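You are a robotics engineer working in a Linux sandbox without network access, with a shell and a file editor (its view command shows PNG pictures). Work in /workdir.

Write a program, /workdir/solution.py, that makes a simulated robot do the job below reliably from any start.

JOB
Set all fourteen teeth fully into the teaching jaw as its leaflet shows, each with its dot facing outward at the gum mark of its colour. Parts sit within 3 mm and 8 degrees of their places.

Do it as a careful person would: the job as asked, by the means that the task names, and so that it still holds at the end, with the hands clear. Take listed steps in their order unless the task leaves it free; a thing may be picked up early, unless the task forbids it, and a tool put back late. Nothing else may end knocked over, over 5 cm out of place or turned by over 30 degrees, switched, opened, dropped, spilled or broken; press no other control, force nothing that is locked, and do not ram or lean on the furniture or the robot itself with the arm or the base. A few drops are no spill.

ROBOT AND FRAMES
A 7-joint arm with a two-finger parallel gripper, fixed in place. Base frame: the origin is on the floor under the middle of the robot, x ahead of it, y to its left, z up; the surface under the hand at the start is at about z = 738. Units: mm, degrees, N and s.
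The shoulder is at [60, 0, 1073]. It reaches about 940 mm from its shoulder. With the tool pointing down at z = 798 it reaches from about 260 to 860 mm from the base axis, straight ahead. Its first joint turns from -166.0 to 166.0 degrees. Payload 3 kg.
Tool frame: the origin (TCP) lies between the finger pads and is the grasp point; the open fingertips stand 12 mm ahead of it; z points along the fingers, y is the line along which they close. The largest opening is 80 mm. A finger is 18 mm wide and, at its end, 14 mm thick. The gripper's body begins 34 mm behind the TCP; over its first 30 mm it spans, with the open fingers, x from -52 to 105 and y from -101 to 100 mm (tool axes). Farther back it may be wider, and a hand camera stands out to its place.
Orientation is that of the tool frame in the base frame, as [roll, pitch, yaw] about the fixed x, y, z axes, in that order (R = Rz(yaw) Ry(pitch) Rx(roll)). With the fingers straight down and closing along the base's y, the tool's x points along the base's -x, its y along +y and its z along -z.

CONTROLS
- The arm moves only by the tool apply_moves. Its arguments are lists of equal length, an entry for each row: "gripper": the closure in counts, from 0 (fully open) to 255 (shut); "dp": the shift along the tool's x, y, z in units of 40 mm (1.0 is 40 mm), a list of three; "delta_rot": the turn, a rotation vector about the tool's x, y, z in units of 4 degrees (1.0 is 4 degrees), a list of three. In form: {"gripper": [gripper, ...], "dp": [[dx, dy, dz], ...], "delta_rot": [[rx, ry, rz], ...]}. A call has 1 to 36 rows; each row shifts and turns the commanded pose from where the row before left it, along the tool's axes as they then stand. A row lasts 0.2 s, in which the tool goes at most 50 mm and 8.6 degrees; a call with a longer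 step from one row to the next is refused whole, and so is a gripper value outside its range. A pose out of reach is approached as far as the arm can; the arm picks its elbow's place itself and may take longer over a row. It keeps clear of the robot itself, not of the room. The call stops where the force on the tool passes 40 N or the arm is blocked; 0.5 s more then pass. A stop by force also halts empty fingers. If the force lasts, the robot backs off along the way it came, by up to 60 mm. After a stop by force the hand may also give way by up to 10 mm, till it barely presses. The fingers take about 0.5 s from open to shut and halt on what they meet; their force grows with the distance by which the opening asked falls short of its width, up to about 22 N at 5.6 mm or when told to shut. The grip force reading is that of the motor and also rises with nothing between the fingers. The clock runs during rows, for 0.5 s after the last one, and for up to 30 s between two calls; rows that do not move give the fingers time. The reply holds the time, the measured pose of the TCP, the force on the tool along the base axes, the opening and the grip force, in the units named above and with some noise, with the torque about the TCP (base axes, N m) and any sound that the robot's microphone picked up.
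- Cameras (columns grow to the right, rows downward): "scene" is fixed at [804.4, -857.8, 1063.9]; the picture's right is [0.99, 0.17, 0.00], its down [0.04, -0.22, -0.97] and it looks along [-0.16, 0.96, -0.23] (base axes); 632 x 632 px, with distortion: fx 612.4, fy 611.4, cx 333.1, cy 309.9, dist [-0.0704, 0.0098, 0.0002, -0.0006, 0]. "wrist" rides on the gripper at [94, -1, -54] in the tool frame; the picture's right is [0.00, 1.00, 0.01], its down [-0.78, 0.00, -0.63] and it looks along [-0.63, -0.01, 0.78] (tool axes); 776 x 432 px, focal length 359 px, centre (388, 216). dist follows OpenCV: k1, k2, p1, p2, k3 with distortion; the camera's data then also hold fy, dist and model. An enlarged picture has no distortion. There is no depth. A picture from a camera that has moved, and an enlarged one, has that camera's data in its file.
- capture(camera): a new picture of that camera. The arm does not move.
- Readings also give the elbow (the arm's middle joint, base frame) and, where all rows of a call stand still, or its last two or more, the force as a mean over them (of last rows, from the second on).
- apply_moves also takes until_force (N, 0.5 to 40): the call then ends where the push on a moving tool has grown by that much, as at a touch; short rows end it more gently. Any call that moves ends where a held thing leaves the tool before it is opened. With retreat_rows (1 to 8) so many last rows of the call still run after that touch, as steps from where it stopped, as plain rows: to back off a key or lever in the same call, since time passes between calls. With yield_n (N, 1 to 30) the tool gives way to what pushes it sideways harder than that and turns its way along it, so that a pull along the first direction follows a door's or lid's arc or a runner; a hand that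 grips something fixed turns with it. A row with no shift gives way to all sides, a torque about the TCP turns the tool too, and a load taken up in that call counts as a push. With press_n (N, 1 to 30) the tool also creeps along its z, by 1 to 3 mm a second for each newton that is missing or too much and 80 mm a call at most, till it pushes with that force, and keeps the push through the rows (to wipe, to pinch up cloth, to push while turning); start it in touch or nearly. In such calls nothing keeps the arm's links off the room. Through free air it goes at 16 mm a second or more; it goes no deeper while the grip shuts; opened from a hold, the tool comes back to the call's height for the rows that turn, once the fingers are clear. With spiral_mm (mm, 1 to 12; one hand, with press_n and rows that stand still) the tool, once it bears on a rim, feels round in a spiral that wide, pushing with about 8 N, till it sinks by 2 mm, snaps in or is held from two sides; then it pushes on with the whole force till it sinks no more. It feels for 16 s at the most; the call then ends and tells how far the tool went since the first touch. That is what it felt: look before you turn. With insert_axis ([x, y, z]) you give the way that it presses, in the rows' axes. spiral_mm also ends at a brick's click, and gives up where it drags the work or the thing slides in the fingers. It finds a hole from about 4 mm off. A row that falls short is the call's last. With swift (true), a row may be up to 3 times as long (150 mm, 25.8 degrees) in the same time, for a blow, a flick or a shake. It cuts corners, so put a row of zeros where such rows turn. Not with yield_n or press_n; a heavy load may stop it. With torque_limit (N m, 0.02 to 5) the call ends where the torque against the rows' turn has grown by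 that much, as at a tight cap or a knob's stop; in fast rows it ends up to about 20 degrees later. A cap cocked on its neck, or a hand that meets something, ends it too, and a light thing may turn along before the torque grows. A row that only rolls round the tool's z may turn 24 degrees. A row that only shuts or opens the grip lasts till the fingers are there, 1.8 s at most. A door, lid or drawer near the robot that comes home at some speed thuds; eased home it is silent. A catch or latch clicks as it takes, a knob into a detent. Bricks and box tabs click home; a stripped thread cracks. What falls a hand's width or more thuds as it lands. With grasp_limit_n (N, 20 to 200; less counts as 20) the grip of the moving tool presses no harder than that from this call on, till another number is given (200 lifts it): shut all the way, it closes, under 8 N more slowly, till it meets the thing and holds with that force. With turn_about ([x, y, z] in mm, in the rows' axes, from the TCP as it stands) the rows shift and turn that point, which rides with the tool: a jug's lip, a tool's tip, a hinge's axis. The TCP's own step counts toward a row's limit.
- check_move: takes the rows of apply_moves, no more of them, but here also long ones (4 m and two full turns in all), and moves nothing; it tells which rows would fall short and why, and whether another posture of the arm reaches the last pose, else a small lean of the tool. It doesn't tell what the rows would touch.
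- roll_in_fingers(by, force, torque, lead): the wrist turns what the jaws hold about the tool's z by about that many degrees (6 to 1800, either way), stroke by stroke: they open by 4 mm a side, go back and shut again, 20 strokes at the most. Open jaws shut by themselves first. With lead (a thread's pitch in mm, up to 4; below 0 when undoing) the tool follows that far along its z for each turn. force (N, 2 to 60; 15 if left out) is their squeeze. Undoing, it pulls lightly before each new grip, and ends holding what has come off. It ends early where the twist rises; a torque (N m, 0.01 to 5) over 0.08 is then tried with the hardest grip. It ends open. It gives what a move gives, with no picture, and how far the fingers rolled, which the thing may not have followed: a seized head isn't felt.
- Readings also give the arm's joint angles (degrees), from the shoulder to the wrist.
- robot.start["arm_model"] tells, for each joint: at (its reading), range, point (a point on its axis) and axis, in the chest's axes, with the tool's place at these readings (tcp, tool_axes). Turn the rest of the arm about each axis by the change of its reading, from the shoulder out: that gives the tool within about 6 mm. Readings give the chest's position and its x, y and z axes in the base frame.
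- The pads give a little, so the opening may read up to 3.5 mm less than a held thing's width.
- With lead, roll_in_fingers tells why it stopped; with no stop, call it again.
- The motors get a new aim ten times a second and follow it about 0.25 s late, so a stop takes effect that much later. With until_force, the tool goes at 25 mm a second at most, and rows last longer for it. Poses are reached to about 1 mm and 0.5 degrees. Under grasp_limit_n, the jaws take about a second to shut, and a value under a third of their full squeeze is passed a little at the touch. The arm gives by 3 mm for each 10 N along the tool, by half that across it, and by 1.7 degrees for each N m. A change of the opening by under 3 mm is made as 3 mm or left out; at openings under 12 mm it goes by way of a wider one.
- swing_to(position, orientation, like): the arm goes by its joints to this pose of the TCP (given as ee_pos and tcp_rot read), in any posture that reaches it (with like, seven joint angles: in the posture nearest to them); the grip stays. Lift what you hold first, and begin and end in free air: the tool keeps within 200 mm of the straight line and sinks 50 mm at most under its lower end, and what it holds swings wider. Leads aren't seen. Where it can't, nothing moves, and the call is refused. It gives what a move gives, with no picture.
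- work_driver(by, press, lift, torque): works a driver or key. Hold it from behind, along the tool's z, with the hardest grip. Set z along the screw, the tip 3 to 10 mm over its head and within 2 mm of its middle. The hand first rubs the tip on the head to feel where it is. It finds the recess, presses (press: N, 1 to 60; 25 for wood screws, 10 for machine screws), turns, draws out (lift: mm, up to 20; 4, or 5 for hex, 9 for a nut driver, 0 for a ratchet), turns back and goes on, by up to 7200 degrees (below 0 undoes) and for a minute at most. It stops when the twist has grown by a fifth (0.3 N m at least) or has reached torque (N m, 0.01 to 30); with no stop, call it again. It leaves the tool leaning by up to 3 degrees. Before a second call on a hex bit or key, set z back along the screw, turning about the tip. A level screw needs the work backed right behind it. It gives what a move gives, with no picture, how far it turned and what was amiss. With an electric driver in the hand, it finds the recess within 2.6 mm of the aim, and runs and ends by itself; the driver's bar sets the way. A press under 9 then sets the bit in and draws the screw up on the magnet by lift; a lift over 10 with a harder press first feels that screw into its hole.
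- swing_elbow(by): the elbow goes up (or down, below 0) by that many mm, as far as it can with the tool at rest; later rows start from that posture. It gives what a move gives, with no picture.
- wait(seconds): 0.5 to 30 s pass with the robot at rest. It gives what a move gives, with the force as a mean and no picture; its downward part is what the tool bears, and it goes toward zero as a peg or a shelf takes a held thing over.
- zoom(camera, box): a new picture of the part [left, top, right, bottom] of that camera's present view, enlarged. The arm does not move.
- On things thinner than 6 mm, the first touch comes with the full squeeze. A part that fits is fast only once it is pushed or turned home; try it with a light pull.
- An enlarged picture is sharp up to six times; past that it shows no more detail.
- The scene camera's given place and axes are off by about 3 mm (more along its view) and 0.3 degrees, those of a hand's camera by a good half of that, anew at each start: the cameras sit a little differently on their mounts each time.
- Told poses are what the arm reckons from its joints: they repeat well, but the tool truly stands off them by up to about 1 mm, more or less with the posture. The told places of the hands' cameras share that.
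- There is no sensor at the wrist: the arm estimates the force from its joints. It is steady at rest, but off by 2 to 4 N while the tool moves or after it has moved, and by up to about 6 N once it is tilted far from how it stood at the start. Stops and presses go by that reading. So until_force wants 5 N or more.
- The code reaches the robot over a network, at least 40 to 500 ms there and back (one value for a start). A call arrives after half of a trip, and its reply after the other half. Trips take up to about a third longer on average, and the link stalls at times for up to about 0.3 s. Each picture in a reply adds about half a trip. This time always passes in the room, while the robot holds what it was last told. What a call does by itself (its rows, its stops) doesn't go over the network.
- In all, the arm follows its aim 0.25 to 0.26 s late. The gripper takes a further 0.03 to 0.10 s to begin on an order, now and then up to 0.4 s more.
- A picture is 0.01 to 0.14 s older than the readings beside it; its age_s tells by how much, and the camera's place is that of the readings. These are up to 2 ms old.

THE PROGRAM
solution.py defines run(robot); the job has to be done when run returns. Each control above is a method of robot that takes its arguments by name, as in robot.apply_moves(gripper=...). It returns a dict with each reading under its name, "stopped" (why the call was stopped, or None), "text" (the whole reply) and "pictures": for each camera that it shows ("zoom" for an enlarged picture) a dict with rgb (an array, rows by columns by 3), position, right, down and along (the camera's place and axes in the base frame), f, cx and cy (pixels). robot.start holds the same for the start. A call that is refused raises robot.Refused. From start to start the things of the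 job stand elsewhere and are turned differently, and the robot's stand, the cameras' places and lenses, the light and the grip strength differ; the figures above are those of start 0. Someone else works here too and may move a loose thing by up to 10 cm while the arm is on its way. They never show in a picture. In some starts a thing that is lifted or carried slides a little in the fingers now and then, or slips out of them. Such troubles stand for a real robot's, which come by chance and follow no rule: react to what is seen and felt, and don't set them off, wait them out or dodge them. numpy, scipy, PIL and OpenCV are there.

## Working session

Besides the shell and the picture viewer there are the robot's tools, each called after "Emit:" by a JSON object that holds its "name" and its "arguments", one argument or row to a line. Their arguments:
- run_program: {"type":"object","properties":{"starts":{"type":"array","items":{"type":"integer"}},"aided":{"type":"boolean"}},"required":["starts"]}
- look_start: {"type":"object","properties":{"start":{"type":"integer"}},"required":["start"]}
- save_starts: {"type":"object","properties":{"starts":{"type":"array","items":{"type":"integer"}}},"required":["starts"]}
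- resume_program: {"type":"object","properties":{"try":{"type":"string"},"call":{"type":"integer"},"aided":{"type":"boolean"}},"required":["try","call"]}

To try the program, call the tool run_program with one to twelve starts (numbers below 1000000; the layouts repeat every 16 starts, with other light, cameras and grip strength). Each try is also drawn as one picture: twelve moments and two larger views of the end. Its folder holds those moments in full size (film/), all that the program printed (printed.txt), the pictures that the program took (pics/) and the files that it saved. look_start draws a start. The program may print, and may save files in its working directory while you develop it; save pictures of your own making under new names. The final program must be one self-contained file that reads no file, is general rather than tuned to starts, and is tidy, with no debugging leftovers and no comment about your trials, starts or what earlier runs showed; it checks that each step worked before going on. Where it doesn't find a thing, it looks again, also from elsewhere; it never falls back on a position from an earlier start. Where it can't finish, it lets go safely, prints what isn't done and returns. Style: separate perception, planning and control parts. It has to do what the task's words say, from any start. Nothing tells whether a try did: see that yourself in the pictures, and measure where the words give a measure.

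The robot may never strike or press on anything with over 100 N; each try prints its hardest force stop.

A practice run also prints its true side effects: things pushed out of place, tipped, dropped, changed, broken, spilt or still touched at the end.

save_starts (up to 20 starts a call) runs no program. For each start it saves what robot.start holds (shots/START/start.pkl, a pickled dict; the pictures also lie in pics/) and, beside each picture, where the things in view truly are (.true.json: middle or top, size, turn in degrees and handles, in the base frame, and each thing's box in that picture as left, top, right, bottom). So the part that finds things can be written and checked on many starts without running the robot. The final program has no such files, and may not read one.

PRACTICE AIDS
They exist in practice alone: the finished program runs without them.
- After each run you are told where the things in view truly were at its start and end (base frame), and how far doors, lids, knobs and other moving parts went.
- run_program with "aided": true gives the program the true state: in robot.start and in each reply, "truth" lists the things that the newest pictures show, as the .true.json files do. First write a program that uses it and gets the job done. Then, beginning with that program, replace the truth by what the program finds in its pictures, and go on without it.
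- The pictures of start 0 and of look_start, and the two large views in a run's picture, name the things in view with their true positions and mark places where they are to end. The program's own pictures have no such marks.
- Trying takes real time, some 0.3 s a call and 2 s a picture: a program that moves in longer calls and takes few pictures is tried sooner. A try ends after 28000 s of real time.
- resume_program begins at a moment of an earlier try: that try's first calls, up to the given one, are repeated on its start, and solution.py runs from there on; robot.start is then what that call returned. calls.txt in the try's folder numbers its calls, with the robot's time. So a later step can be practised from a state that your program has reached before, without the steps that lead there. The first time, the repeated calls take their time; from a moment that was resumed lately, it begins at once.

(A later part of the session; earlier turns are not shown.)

```bash
cd /workdir && ls . src dev runs && cat build.sh && cat src/p0_geometry.py src/p1_shapes.py
```

```text
.:
build.sh
dev
pics
runs
shots
show_truth.py
solution.py
src
start0
summ.py

dev:
base0.py
calib.pkl
data.py
fit2.py
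fitshapes.py
geo.py
jaw1.pkl
jawmodel.py
kinds.pkl
putkinds.py
sheet.py
sockfit.py
sol.py
t.py
t_jaw.py
t_table.py

runs:
002_start0
003_start0
005_start1
006_start0
006_start10
006_start3
007_start11
007_start15
007_start2
007_start6
007_start7
008_start0

src:
p0_geometry.py
p1_shapes.py
p2_view.py
p3_jaw.py
p4_toothfit.py
p5_table.py
#!/bin/bash
cd /workdir; cat src/p*.py > dev/sol.py
"""Sets the fourteen teeth into the teaching jaw, in the order of its leaflet.

Shapes      what the teeth, the jaw and the hand look like
Perception  finds the jaw, the leaflet stands, the racks and each tooth's pose in the pictures
Planning    reach, clearance, and the choice of grasps, regrasps and viewpoints
Control     moves the arm, picks, inserts, checks each step and recovers

Lengths are in mm, angles in degrees, poses are 4x4 matrices in the base frame.
"""
import itertools
from collections import namedtuple
from functools import cached_property

import cv2
import numpy as np
from scipy import ndimage
from scipy.optimize import least_squares
from scipy.spatial import ConvexHull
from scipy.spatial.transform import Rotation

# =============================================================================================
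# Geometry
# =============================================================================================

UP = np.array([0.0, 0.0, 1.0])


def make_pose(position=(0, 0, 0), axes=np.eye(3)):
    pose = np.eye(4)
    pose[:3, :3], pose[:3, 3] = axes, position
    return pose


def inverse(pose):
    return make_pose(-pose[:3, 3] @ pose[:3, :3], pose[:3, :3].T)


def apply(pose, points):
    return np.asarray(points, float) @ pose[:3, :3].T + pose[:3, 3]


def shifted(pose, by):
    return make_pose(pose[:3, 3] + by, pose[:3, :3])


def turn(vector):
    """The rotation matrix of a rotation vector in degrees."""
    return cv2.Rodrigues(np.radians(np.asarray(vector, float)))[0]


def turn_vector(axes):
    return Rotation.from_matrix(axes).as_rotvec(degrees=True)


def turned(pose, axes, pivot):
    return make_pose(pivot + axes @ (pose[:3, 3] - pivot), axes @ pose[:3, :3])


def length(vector):
    return np.linalg.norm(vector, axis=-1)


def unit(vector):
    return vector / np.maximum(length(vector), 1e-9)[..., None]


def angle_between(a, b):
    return np.degrees(np.arctan2(length(np.cross(a, b)), np.dot(a, b)))


def least_turn(a, b):
    """The least rotation that takes direction a to direction b."""
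    axis = np.cross(a, b)
    if length(axis) < 1e-9:
        axis = np.cross(a, [0.8, 0.6, 0.0])
    return turn(unit(axis) * angle_between(a, b))


def bearing(vector):
    return np.degrees(np.arctan2(vector[1], vector[0]))


def towards(angle):
    return np.array([np.cos(np.radians(angle)), np.sin(np.radians(angle)), 0.0])


def wrap(angle):
    return (angle + 180.0) % 360.0 - 180.0


def tilt_of(pose):
    return angle_between(pose[:3, 2], UP)


def ramp(value, zero, one):
    return np.clip((value - zero) / (one - zero), 0.0, 1.0)


def corners(low, high):
    return np.array(list(itertools.product(*zip(low, high))), float)


def nearest_to_rays(origins, directions):
    """The point nearest to some rays, and its distance from each."""
    across = np.eye(3) - directions[:, :, None] * directions[:, None, :]
    point = np.linalg.solve(across.sum(0) + 1e-9 * np.eye(3), np.einsum("nij,nj->i", across, origins))
    return point, length(np.einsum("nij,nj->ni", across, point - origins))


# =============================================================================================
# Shapes (at scale 1; the scale of the set is measured at each start)
# =============================================================================================

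# A tooth's frame: the origin is in the middle of the root's foot, z runs up to the crown and
# the dot faces -y. The jaw's frame lies in the top of the gum, with the incisors toward -y.
#   socket  x, y and turn of the socket on the +x side, and the distance of its gum mark
#   root    half widths on the outer and inner side, and half depth
#   rings   height, half width and half depth of the collar's foot and of the crown's sections
#   top     squareness of the sections, lean of the tip along y, and three cusp amplitudes
#   dot     height, radius and distance of its face from the axis
Kind = namedtuple("Kind", "name hue socket root rings top dot")

# In the order of the leaflet's steps. Black has no hue.
KINDS = (
    Kind("small incisor", 2, (8.54, -64.65, 12.7, 10.85), (4.28, 3.33, 4.88),
         ((14.9, 5.9, 7.2), (19.7, 6.1, 7.4), (24.5, 6.6, 8.2), (31.1, 7.3, 7.9),
          (36.9, 7.5, 5.5), (43.8, 7.3, 2.1), (44.6, 6.2, 1.1)),
         (2.5, -0.1, 0.4, 0.1, 0.1), (27.2, 2.9, 8.3)),
    Kind("large incisor", 30, (24.96, -57.22, 34.7, 11.37), (4.93, 3.76, 5.20),
         ((15.0, 6.7, 7.7), (19.7, 6.8, 8.0), (24.3, 7.5, 8.8), (31.5, 8.1, 8.6),
          (37.0, 8.5, 6.3), (44.6, 8.3, 2.4), (45.5, 7.5, 1.8)),
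         (2.4, -0.2, 0.3, 0.2, 0.1), (27.7, 2.9, 8.9)),
    Kind("canine", 52, (39.65, -43.43, 50.6, 13.17), (5.77, 4.30, 6.33),
         ((15.0, 7.7, 9.3), (19.8, 7.7, 9.6), (24.5, 8.4, 10.6), (32.2, 9.3, 10.4),
          (38.9, 9.5, 8.1), (45.3, 6.1, 4.1), (49.0, 1.5, 1.8)),
         (2.5, -0.4, 0.6, 0.3, -0.1), (28.8, 2.8, 10.7)),
    Kind("small premolar", 139, (51.47, -25.7, 61.3, 13.45), (5.74, 4.27, 6.47),
         ((14.7, 7.6, 9.5), (19.9, 7.8, 9.9), (24.4, 8.7, 10.8), (31.2, 9.5, 10.8),
          (36.2, 9.6, 10.3), (39.0, 8.5, 9.4), (41.5, 5.6, 7.3)),
         (2.5, 0.1, -0.8, -1.2, -0.2), (26.7, 2.8, 10.9)),
    Kind("large premolar", 213, (60.74, -5.44, 69.1, 14.63), (6.39, 4.72, 7.17),
         ((14.6, 8.4, 10.6), (19.7, 8.5, 11.0), (24.1, 9.7, 12.1), (31.2, 10.5, 12.0),
          (35.8, 10.4, 11.4), (38.4, 8.7, 10.1), (41.0, 5.9, 7.4)),
         (2.4, -0.1, -0.4, -0.8, -0.2), (26.4, 2.8, 12.1)),
    Kind("large molar", 272, (69.09, 21.72, 76.7, 17.26), (9.79, 6.95, 8.93),
         ((14.8, 12.3, 13.2), (19.7, 12.6, 13.3), (23.1, 14.1, 14.7), (31.1, 15.8, 14.8),
          (35.7, 14.6, 13.9), (37.8, 12.4, 12.2), (38.7, 10.0, 9.0)),
         (2.7, -0.1, 0.0, 1.3, -1.7), (25.9, 2.8, 14.8)),
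    Kind("small molar", None, (74.65, 53.59, 83.5, 16.48), (8.92, 6.34, 8.38),
         ((15.1, 11.3, 12.4), (19.6, 11.5, 12.5), (22.8, 12.9, 13.9), (28.9, 14.3, 13.9),
          (33.3, 14.5, 13.4), (35.9, 12.8, 12.1), (37.4, 9.0, 8.5)),
         (2.7, 0.0, 0.1, 0.3, -1.4), (25.7, 2.8, 14.1)),
)
PAINT, IVORY = 1, 2
ROOT_CHAMFER, ROOT_CORNER = 1.0, 1.55
GUM_HEIGHT, GUM_RIM, GUM_END = 31.0, 3.6, 21.0
PLATE_HALF, PLATE_HEIGHT = (110.0, 99.0), 9.5
MARK_HALF = (4.55, 2.5)
SOCKET_FLARE = 1.5
RACK_HEIGHT, RACK_PLATE = 17.0, 5.7

Part = namedtuple("Part", "points label")


class ToothShape:
    """A tooth as four convex parts: root, collar, crown and dot."""

    def __init__(self, kind, scale):
        self.kind, self.scale = kind, scale
        rings = self._rings()
        self.root = Part(self._root() * scale, PAINT)
        self.collar = Part(np.vstack(rings[:2]) * scale, PAINT)
        self.crown = Part(np.vstack(rings[1:]) * scale, IVORY)
        self.dot = Part(self._dot() * scale, PAINT)
        self.root_length = kind.rings[0][0] * scale
        self.neck = kind.rings[1][0] * scale
        self.points = np.vstack([self.root.points, self.collar.points, self.crown.points])
        self.height = self.points[:, 2].max()
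        self.radius = length(self.points[:, :2]).max()
        self.middle = UP * self.height / 2

    def _root(self):
        levels = ((0.0, -ROOT_CHAMFER), (ROOT_CHAMFER, 0.0), (self.kind.rings[0][0], 0.0))
        return np.vstack([root_outline(self.kind, grown) + UP * z for z, grown in levels])

    def _rings(self):
        squareness, lean, one, two, four = self.kind.top
        t = np.linspace(0, 2 * np.pi, 32, endpoint=False)
        r = (np.abs(np.cos(t)) ** squareness + np.abs(np.sin(t)) ** squareness) ** (-1 / squareness)
        cusps = one * np.sin(t) + two * np.cos(2 * t) + four * np.cos(4 * t)
        neck, tip = self.kind.rings[1][0], self.kind.rings[-1][0]
        rings = []
        for z, a, b in self.kind.rings:
            rise = ramp(z, neck, tip)
            rings.append(np.c_[a * r * np.cos(t), b * r * np.sin(t) + lean * rise ** 2, z + cusps * rise ** 3])
        return rings

    def _dot(self):
        z, radius, front = self.kind.dot
        t = np.linspace(0, 2 * np.pi, 16, endpoint=False)
        face = np.c_[radius * np.cos(t), np.full(16, -front), z + radius * np.sin(t)]
        return np.vstack([face, face + [0, 0.7, 0]])

    def back_to_front(self, eye):
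        """The parts in the order in which they cover each other for an eye in the tooth's frame."""
        crown = [self.crown, self.dot] if eye[1] < 0 else [self.dot, self.crown]
        if eye[2] > self.neck:
            return [self.root, self.collar] + crown
        return crown + [self.collar, self.root]


def root_outline(kind, grown=0.0):
    """The rounded trapezoid of a root's section, grown by a margin."""
    outer, inner, depth = np.array(kind.root) - ROOT_CORNER
    slant = np.degrees(np.arctan2(outer - inner, 2 * depth))
    half = [np.array([x, y, 0]) + (ROOT_CORNER + grown) * towards(angle)
            for x, y, first, last in ((outer, -depth, -90, slant), (inner, depth, slant, 90))
            for angle in np.linspace(first, last, 4)]
    return np.vstack([half, np.array(half)[::-1] * [-1, 1, 1]])


def finger_boxes(gap):
    """Both fingers as boxes (low, high) in the tool frame."""
    boxes = []
    for x, y0, y1, z0, z1 in ((9, 0, 14.5, -6, 12), (9.5, 6, 20.5, -15, -6), (10.5, 11, 26.5, -34, -15)):
        boxes.append(((-x, gap / 2 + y0, z0), (x, gap / 2 + y1, z1)))
        boxes.append(((-x, -gap / 2 - y1, z0), (x, -gap / 2 - y0, z1)))
    return boxes


def socket_pose(kind, side):
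    """A socket's mouth in the jaw's frame at scale 1, with the axes of its tooth; side is 1 or -1."""
    x, y, angle, _ = kind.socket
    return make_pose((side * x, y, 0), turn(UP * side * angle))


ARCH = [(kind, -1) for kind in KINDS[::-1]] + [(kind, 1) for kind in KINDS]
MARKS = np.array([apply(socket_pose(kind, side), (0, -kind.socket[3], 0)) for kind, side in ARCH])


def gum_sections():
    """The outer and inner edge points of the gum's top, from one end of the arch to the other."""
    stations = [(ARCH[0], -GUM_END)] + [(place, 0) for place in ARCH] + [(ARCH[-1], GUM_END)]
    return np.array([apply(socket_pose(kind, side), [(x, way * (kind.socket[3] + GUM_RIM), 0) for way in (-1, 1)])
                     for (kind, side), x in stations])


class Jaw(namedtuple("Jaw", "pose scale")):
    def place(self, points):
        return apply(self.pose, np.asarray(points) * self.scale)

    def socket(self, kind, side):
        local = socket_pose(kind, side)
        return self.pose @ make_pose(local[:3, 3] * self.scale, local[:3, :3])

    def seat(self, kind, side):
        """The pose of a tooth that is fully home."""
        return shifted(self.socket(kind, side), -UP * kind.rings[0][0] * self.scale)

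    @property
    def table(self):
        return self.pose[2, 3] - GUM_HEIGHT * self.scale
```

```bash
cd /workdir && cat src/p2_view.py src/p3_jaw.py
```

```text
# =============================================================================================
# Perception: pictures and colours
# =============================================================================================


def camera_pose(picture):
    axes = np.stack([picture["right"], picture["down"], picture["along"]], 1)
    return make_pose(picture["position"], Rotation.from_matrix(axes).as_matrix())


def sample(image, pixels, outside=0.0):
    """Bilinear samples of an image at a two-dimensional array of pixel places."""
    pixels = np.clip(pixels, -1e4, 1e4).astype(np.float32)
    return cv2.remap(image, pixels[..., 0], pixels[..., 1], cv2.INTER_LINEAR,
                     borderMode=cv2.BORDER_CONSTANT, borderValue=(outside,) * 4)


def fill_hull(image, pixels, value):
    hull = cv2.convexHull(np.round(np.clip(pixels, -2e4, 2e4) * 8).astype(np.int32))
    cv2.fillConvexPoly(image, hull, value, shift=3)


def blobs(mask, least_area):
    """The middles and areas of a mask's connected pieces."""
    _, _, stats, middles = cv2.connectedComponentsWithStats(mask.astype(np.uint8))
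    return [(middle, area) for middle, area in zip(middles[1:], stats[1:, 4]) if area >= least_area]


class View:
    """One picture with its camera, and maps of how much each pixel looks like each material."""

    def __init__(self, picture, correction=np.eye(4), gains=np.ones(3), tool=None, gap=80.0):
        self.picture, self.gains, self.tool, self.gap = picture, gains, tool, gap
        self.pose = camera_pose(picture) @ correction
        self.eye = self.pose[:3, 3]
        self.f = picture["f"]
        self.centre = np.array([picture["cx"], picture["cy"]]) - 0.5
        self.size = np.array(picture["rgb"].shape[1::-1])
        self._paints = {}

    def depth(self, points):
        return (points - self.eye) @ self.pose[:3, 2]

    def project(self, points):
        local = (points - self.eye) @ self.pose[:3, :3]
        return self.centre + self.f * local[..., :2] / np.maximum(local[..., 2:], 1e-3)

    def ray(self, pixels):
        local = (np.asarray(pixels, float) - self.centre) / self.f
        return unit(local @ self.pose[:3, :2].T + self.pose[:3, 2])

    def on_level(self, pixels, z):
        ray = self.ray(pixels)
        return self.eye + ray * (z - self.eye[2]) / np.minimum(ray[..., 2:], -1e-3)

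    def pixels_per_mm(self, point):
        return self.f / max(self.depth(point), 1.0)

    def shows(self, point, margin=0.0):
        """Whether a point lies that many mm inside the picture, and not behind a finger."""
        pixel, edge = self.project(point), margin * self.pixels_per_mm(point)
        if self.depth(point) < 20 or (pixel < edge).any() or (pixel > self.size - 1 - edge).any():
            return False
        return not self.fingers[int(pixel[1]), int(pixel[0])]

    @cached_property
    def fingers(self):
        mask = np.zeros(self.size[::-1], np.uint8)
        if self.tool is not None:
            for low, high in finger_boxes(self.gap):
                box = corners(np.subtract(low, (1.5, 0.6, 1.5)), np.add(high, (1.5, 0.6, 1.5)))
                fill_hull(mask, self.project(apply(self.tool, box)), 1)
        return mask

    @cached_property
    def rgb(self):
        return cv2.GaussianBlur((self.picture["rgb"] * self.gains).astype(np.float32), (0, 0), 0.7)

    @cached_property
    def hsv(self):
        hue, saturation, value = cv2.split(cv2.cvtColor(self.rgb, cv2.COLOR_RGB2HSV))
        return hue, saturation * value / (value + 8), value

    @cached_property
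    def ivory(self):
        red, green, blue = cv2.split(self.rgb)
        _, saturation, value = self.hsv
        warmth = 1.5 * (2 * red - green - blue) / (red + green + blue + 1)
        return (ramp(warmth, 0.0, 0.04) * ramp(saturation, 0.45, 0.33)
                * ramp((red - green) / (red + 1), 0.2, 0.12) * ramp(value, 45, 70))

    @cached_property
    def pink(self):
        hue, saturation, value = self.hsv
        return (ramp(np.abs(wrap(hue + 5)), 32, 24) * ramp(saturation, 0.14, 0.22)
                * ramp(saturation, 0.68, 0.58) * ramp(value, 70, 100))

    def paint(self, kind):
        if kind.name not in self._paints:
            hue, saturation, value = self.hsv
            if kind.hue is None:
                match = ramp(value, 42, 24) * ramp(saturation * value, 24, 16)
            else:
                width = 9 if kind.hue < 90 else 20
                match = (ramp(np.abs(wrap(hue - kind.hue)), width + 5, width)
                         * ramp(saturation, 0.42, 0.6) * ramp(value, 16, 30))
            self._paints[kind.name] = match
        return self._paints[kind.name]


# =============================================================================================
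# Perception: the jaw, and the hand camera's calibration
# =============================================================================================

GUM_COLOUR = np.array([215, 135, 150])
MARK_COLOURS = dict(zip(KINDS, np.array([(195, 62, 70), (222, 128, 78), (230, 192, 85), (88, 162, 105),
                                         (78, 116, 195), (148, 94, 190), (75, 74, 80)])))

Sighting = namedtuple("Sighting", "view marks pixels")


def plane_grid(frame, xs, ys):
    x, y = np.meshgrid(xs, ys)
    return apply(frame, np.stack([x, y, np.zeros_like(x)], -1))


def guess_jaw(view, level, scales):
    """The jaw that best explains the pink in a picture, to a few mm, or None."""
    cell = 3.0
    xs = np.arange(-480, 481, cell)
    grid = plane_grid(make_pose(view.on_level(view.size / 2, level)), xs, xs)
    pink = sample(view.pink, view.project(grid))
    pink = cv2.GaussianBlur(cv2.morphologyEx(pink, cv2.MORPH_CLOSE, np.ones((9, 9))), (0, 0), 1.0)
    sections, half = gum_sections(), 50
    pink = np.pad(pink, half)
    row, column = np.unravel_index(cv2.blur(pink, (60, 60))[half:-half, half:-half].argmax(), grid.shape[:2])
    rows, columns = (slice(max(at - 30, 0), at + 31 + 2 * half) for at in (row, column))
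    # The gum's flank shows as a second band, shifted toward the eye.
    flank = (view.eye - grid[row, column]) * (GUM_HEIGHT - PLATE_HEIGHT) / (view.eye[2] - level + GUM_HEIGHT)
    best, jaw = 0.45, None
    for scale, yaw in itertools.product(scales, range(0, 360, 3)):
        band = np.zeros((2 * half + 1,) * 2, np.float32)
        edges = sections @ turn(UP * yaw).T * scale
        ring = np.vstack([edges[:, 0], edges[::-1, 1]])
        for shift in (0, flank * scale):
            cv2.fillPoly(band, [np.round(((ring + shift)[:, :2] / cell + half) * 8).astype(np.int32)], 1.0, shift=3)
        _, match, _, (u, v) = cv2.minMaxLoc(cv2.matchTemplate(pink[rows, columns], band, cv2.TM_CCOEFF_NORMED))
        if match > best:
            best, jaw = match, Jaw(make_pose(grid[rows.start + v, columns.start + u], turn(UP * yaw)), scale)
    return jaw


def find_marks(view, jaw, reach, hidden):
    """The gum marks that show within reach (mm) of where the jaw would have them."""
    cell = 0.2
    half = np.array(MARK_HALF) * jaw.scale
    columns, rows = np.round((half + 1.0) / cell).astype(int)
    x, y = np.meshgrid(np.arange(-columns, columns + 1) * cell, np.arange(-rows, rows + 1) * cell)
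    beyond = np.hypot(np.maximum(np.abs(x) - half[0] + 2, 0), np.maximum(np.abs(y) - half[1] + 2, 0)) - 2
    slack = int(reach / cell)
    xs, ys = (np.arange(-n - slack, n + slack + 1) * cell for n in (columns, rows))
    marks, pixels = [], []
    for index, (kind, side) in enumerate(ARCH):
        frame = make_pose(jaw.place(MARKS[index]), jaw.socket(kind, side)[:3, :3])
        if sample(hidden, view.project(plane_grid(frame, x[0, ::4], y[::4, 0])), 1).any():
            continue
        soft = 0.15 + 1.2 / view.pixels_per_mm(frame[:3, 3])
        patch = sample(view.rgb, view.project(plane_grid(frame, xs, ys))) @ unit(MARK_COLOURS[kind] - GUM_COLOUR)
        match = cv2.matchTemplate(np.float32(patch - patch.mean()), np.float32(ramp(beyond, soft, -soft)),
                                  cv2.TM_CCOEFF_NORMED)
        _, best, _, (u, v) = cv2.minMaxLoc(match)
        if best > 0.8 and 0 < u < 2 * slack and 0 < v < 2 * slack:
            fine = [0.5 * (c - a) / max(2 * b - a - c, 1e-6) for a, b, c in (match[v, u - 1:u + 2], match[v - 1:v + 2, u])]
            marks.append(index)
            pixels.append(view.project(apply(frame, np.r_[(np.add((u, v), fine) - slack) * cell, 0])))
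    return Sighting(view, np.array(marks, int), np.reshape(pixels, (-1, 2)))


def align(source, target, stretch):
    """The turn, scale and shift in the plane that take source points to target points."""
    a, b = (p[:, 0] + 1j * p[:, 1] for p in (source, target))
    factor = np.vdot(a - a.mean(), b - b.mean()) / np.vdot(a - a.mean(), a - a.mean())
    factor = factor if stretch else factor / abs(factor)
    return factor, b.mean() - factor * a.mean()


def track_jaw(view, jaw, reach, hidden, least=4, stretch=False):
    """The jaw as the gum marks of one picture place it, with those marks; (None, None) if too few agree."""
    seen = find_marks(view, jaw, reach, hidden)
    if len(seen.marks) < least:
        return None, None
    level = jaw.pose[2, 3]
    model, found = MARKS[seen.marks] * jaw.scale, view.on_level(seen.pixels, level)

    def fitted(chosen):
        factor, shift = align(model[chosen], found[chosen], stretch)
        return Jaw(make_pose((shift.real, shift.imag, level), turn(UP * np.angle(factor, deg=True))),
                   jaw.scale * abs(factor))

    tolerance = 0.6 + 0.8 / view.pixels_per_mm(found.mean(0))
    agreeing = max((length(fitted(list(pair)).place(MARKS[seen.marks]) - found) < tolerance
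                    for pair in itertools.combinations(range(len(found)), 2)), key=np.sum)
    if agreeing.sum() < least:
        return None, None
    return fitted(agreeing), Sighting(view, seen.marks[agreeing], seen.pixels[agreeing])


def detect_jaw(view, level, scale=None):
    """Finds the jaw anywhere in a picture, taking the gum's top to be at the given level."""
    jaw = guess_jaw(view, level, [scale] if scale else np.arange(0.9, 1.3, 0.06))
    for reach, least in ((8, 4), (3, 6)):
        if jaw is not None:
            jaw, _ = track_jaw(view, jaw, reach, view.fingers, least, stretch=scale is None)
    return jaw


def calibrate(sightings, jaw):
    """The jaw and the error of the camera's mount that fit all sightings, and the misfit in pixels."""
    told = [camera_pose(seen.view.picture) for seen in sightings]

    def unpack(x):
        return Jaw(make_pose(x[:3], turn(UP * x[3])), x[4] / 100), make_pose(x[5:8], turn(x[8:11]))

    def misses(x):
        trial, correction = unpack(x)
        gaps = []
        for seen, pose, wobble in zip(sightings, told, x[11:].reshape(-1, 3)):
            local = apply(inverse(pose @ correction), trial.place(MARKS[seen.marks]) + wobble)
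            gaps.append(seen.view.centre + seen.view.f * local[:, :2] / local[:, 2:] - seen.pixels)
        return np.concatenate(gaps).ravel()

    first = np.r_[jaw.pose[:3, 3], bearing(jaw.pose[:3, 0]), 100 * jaw.scale, np.zeros(6 + 3 * len(told))]
    x = least_squares(lambda x: np.r_[misses(x) / 0.25, x[5:8] / 2.5, x[8:11] / 0.2, x[11:] / 0.3], first).x
    return *unpack(x), np.sqrt(np.mean(misses(x) ** 2))


def white_gains(views, jaw):
    """Channel gains that make the jaw's white plate grey."""
    patch = plane_grid(np.eye(4), np.linspace(-25, 25, 12), np.linspace(-10, 90, 24))
    points = jaw.place(patch - UP * (GUM_HEIGHT - PLATE_HEIGHT))
    colours = np.vstack([sample(view.picture["rgb"], view.project(points)).reshape(-1, 3) for view in views])
    colours = colours[colours.min(1) > 110].astype(float)
    brightness = colours.mean(1)
    white = colours[brightness <= max(np.percentile(brightness, 10), 225)].mean(0)
    return white.mean() / white
```

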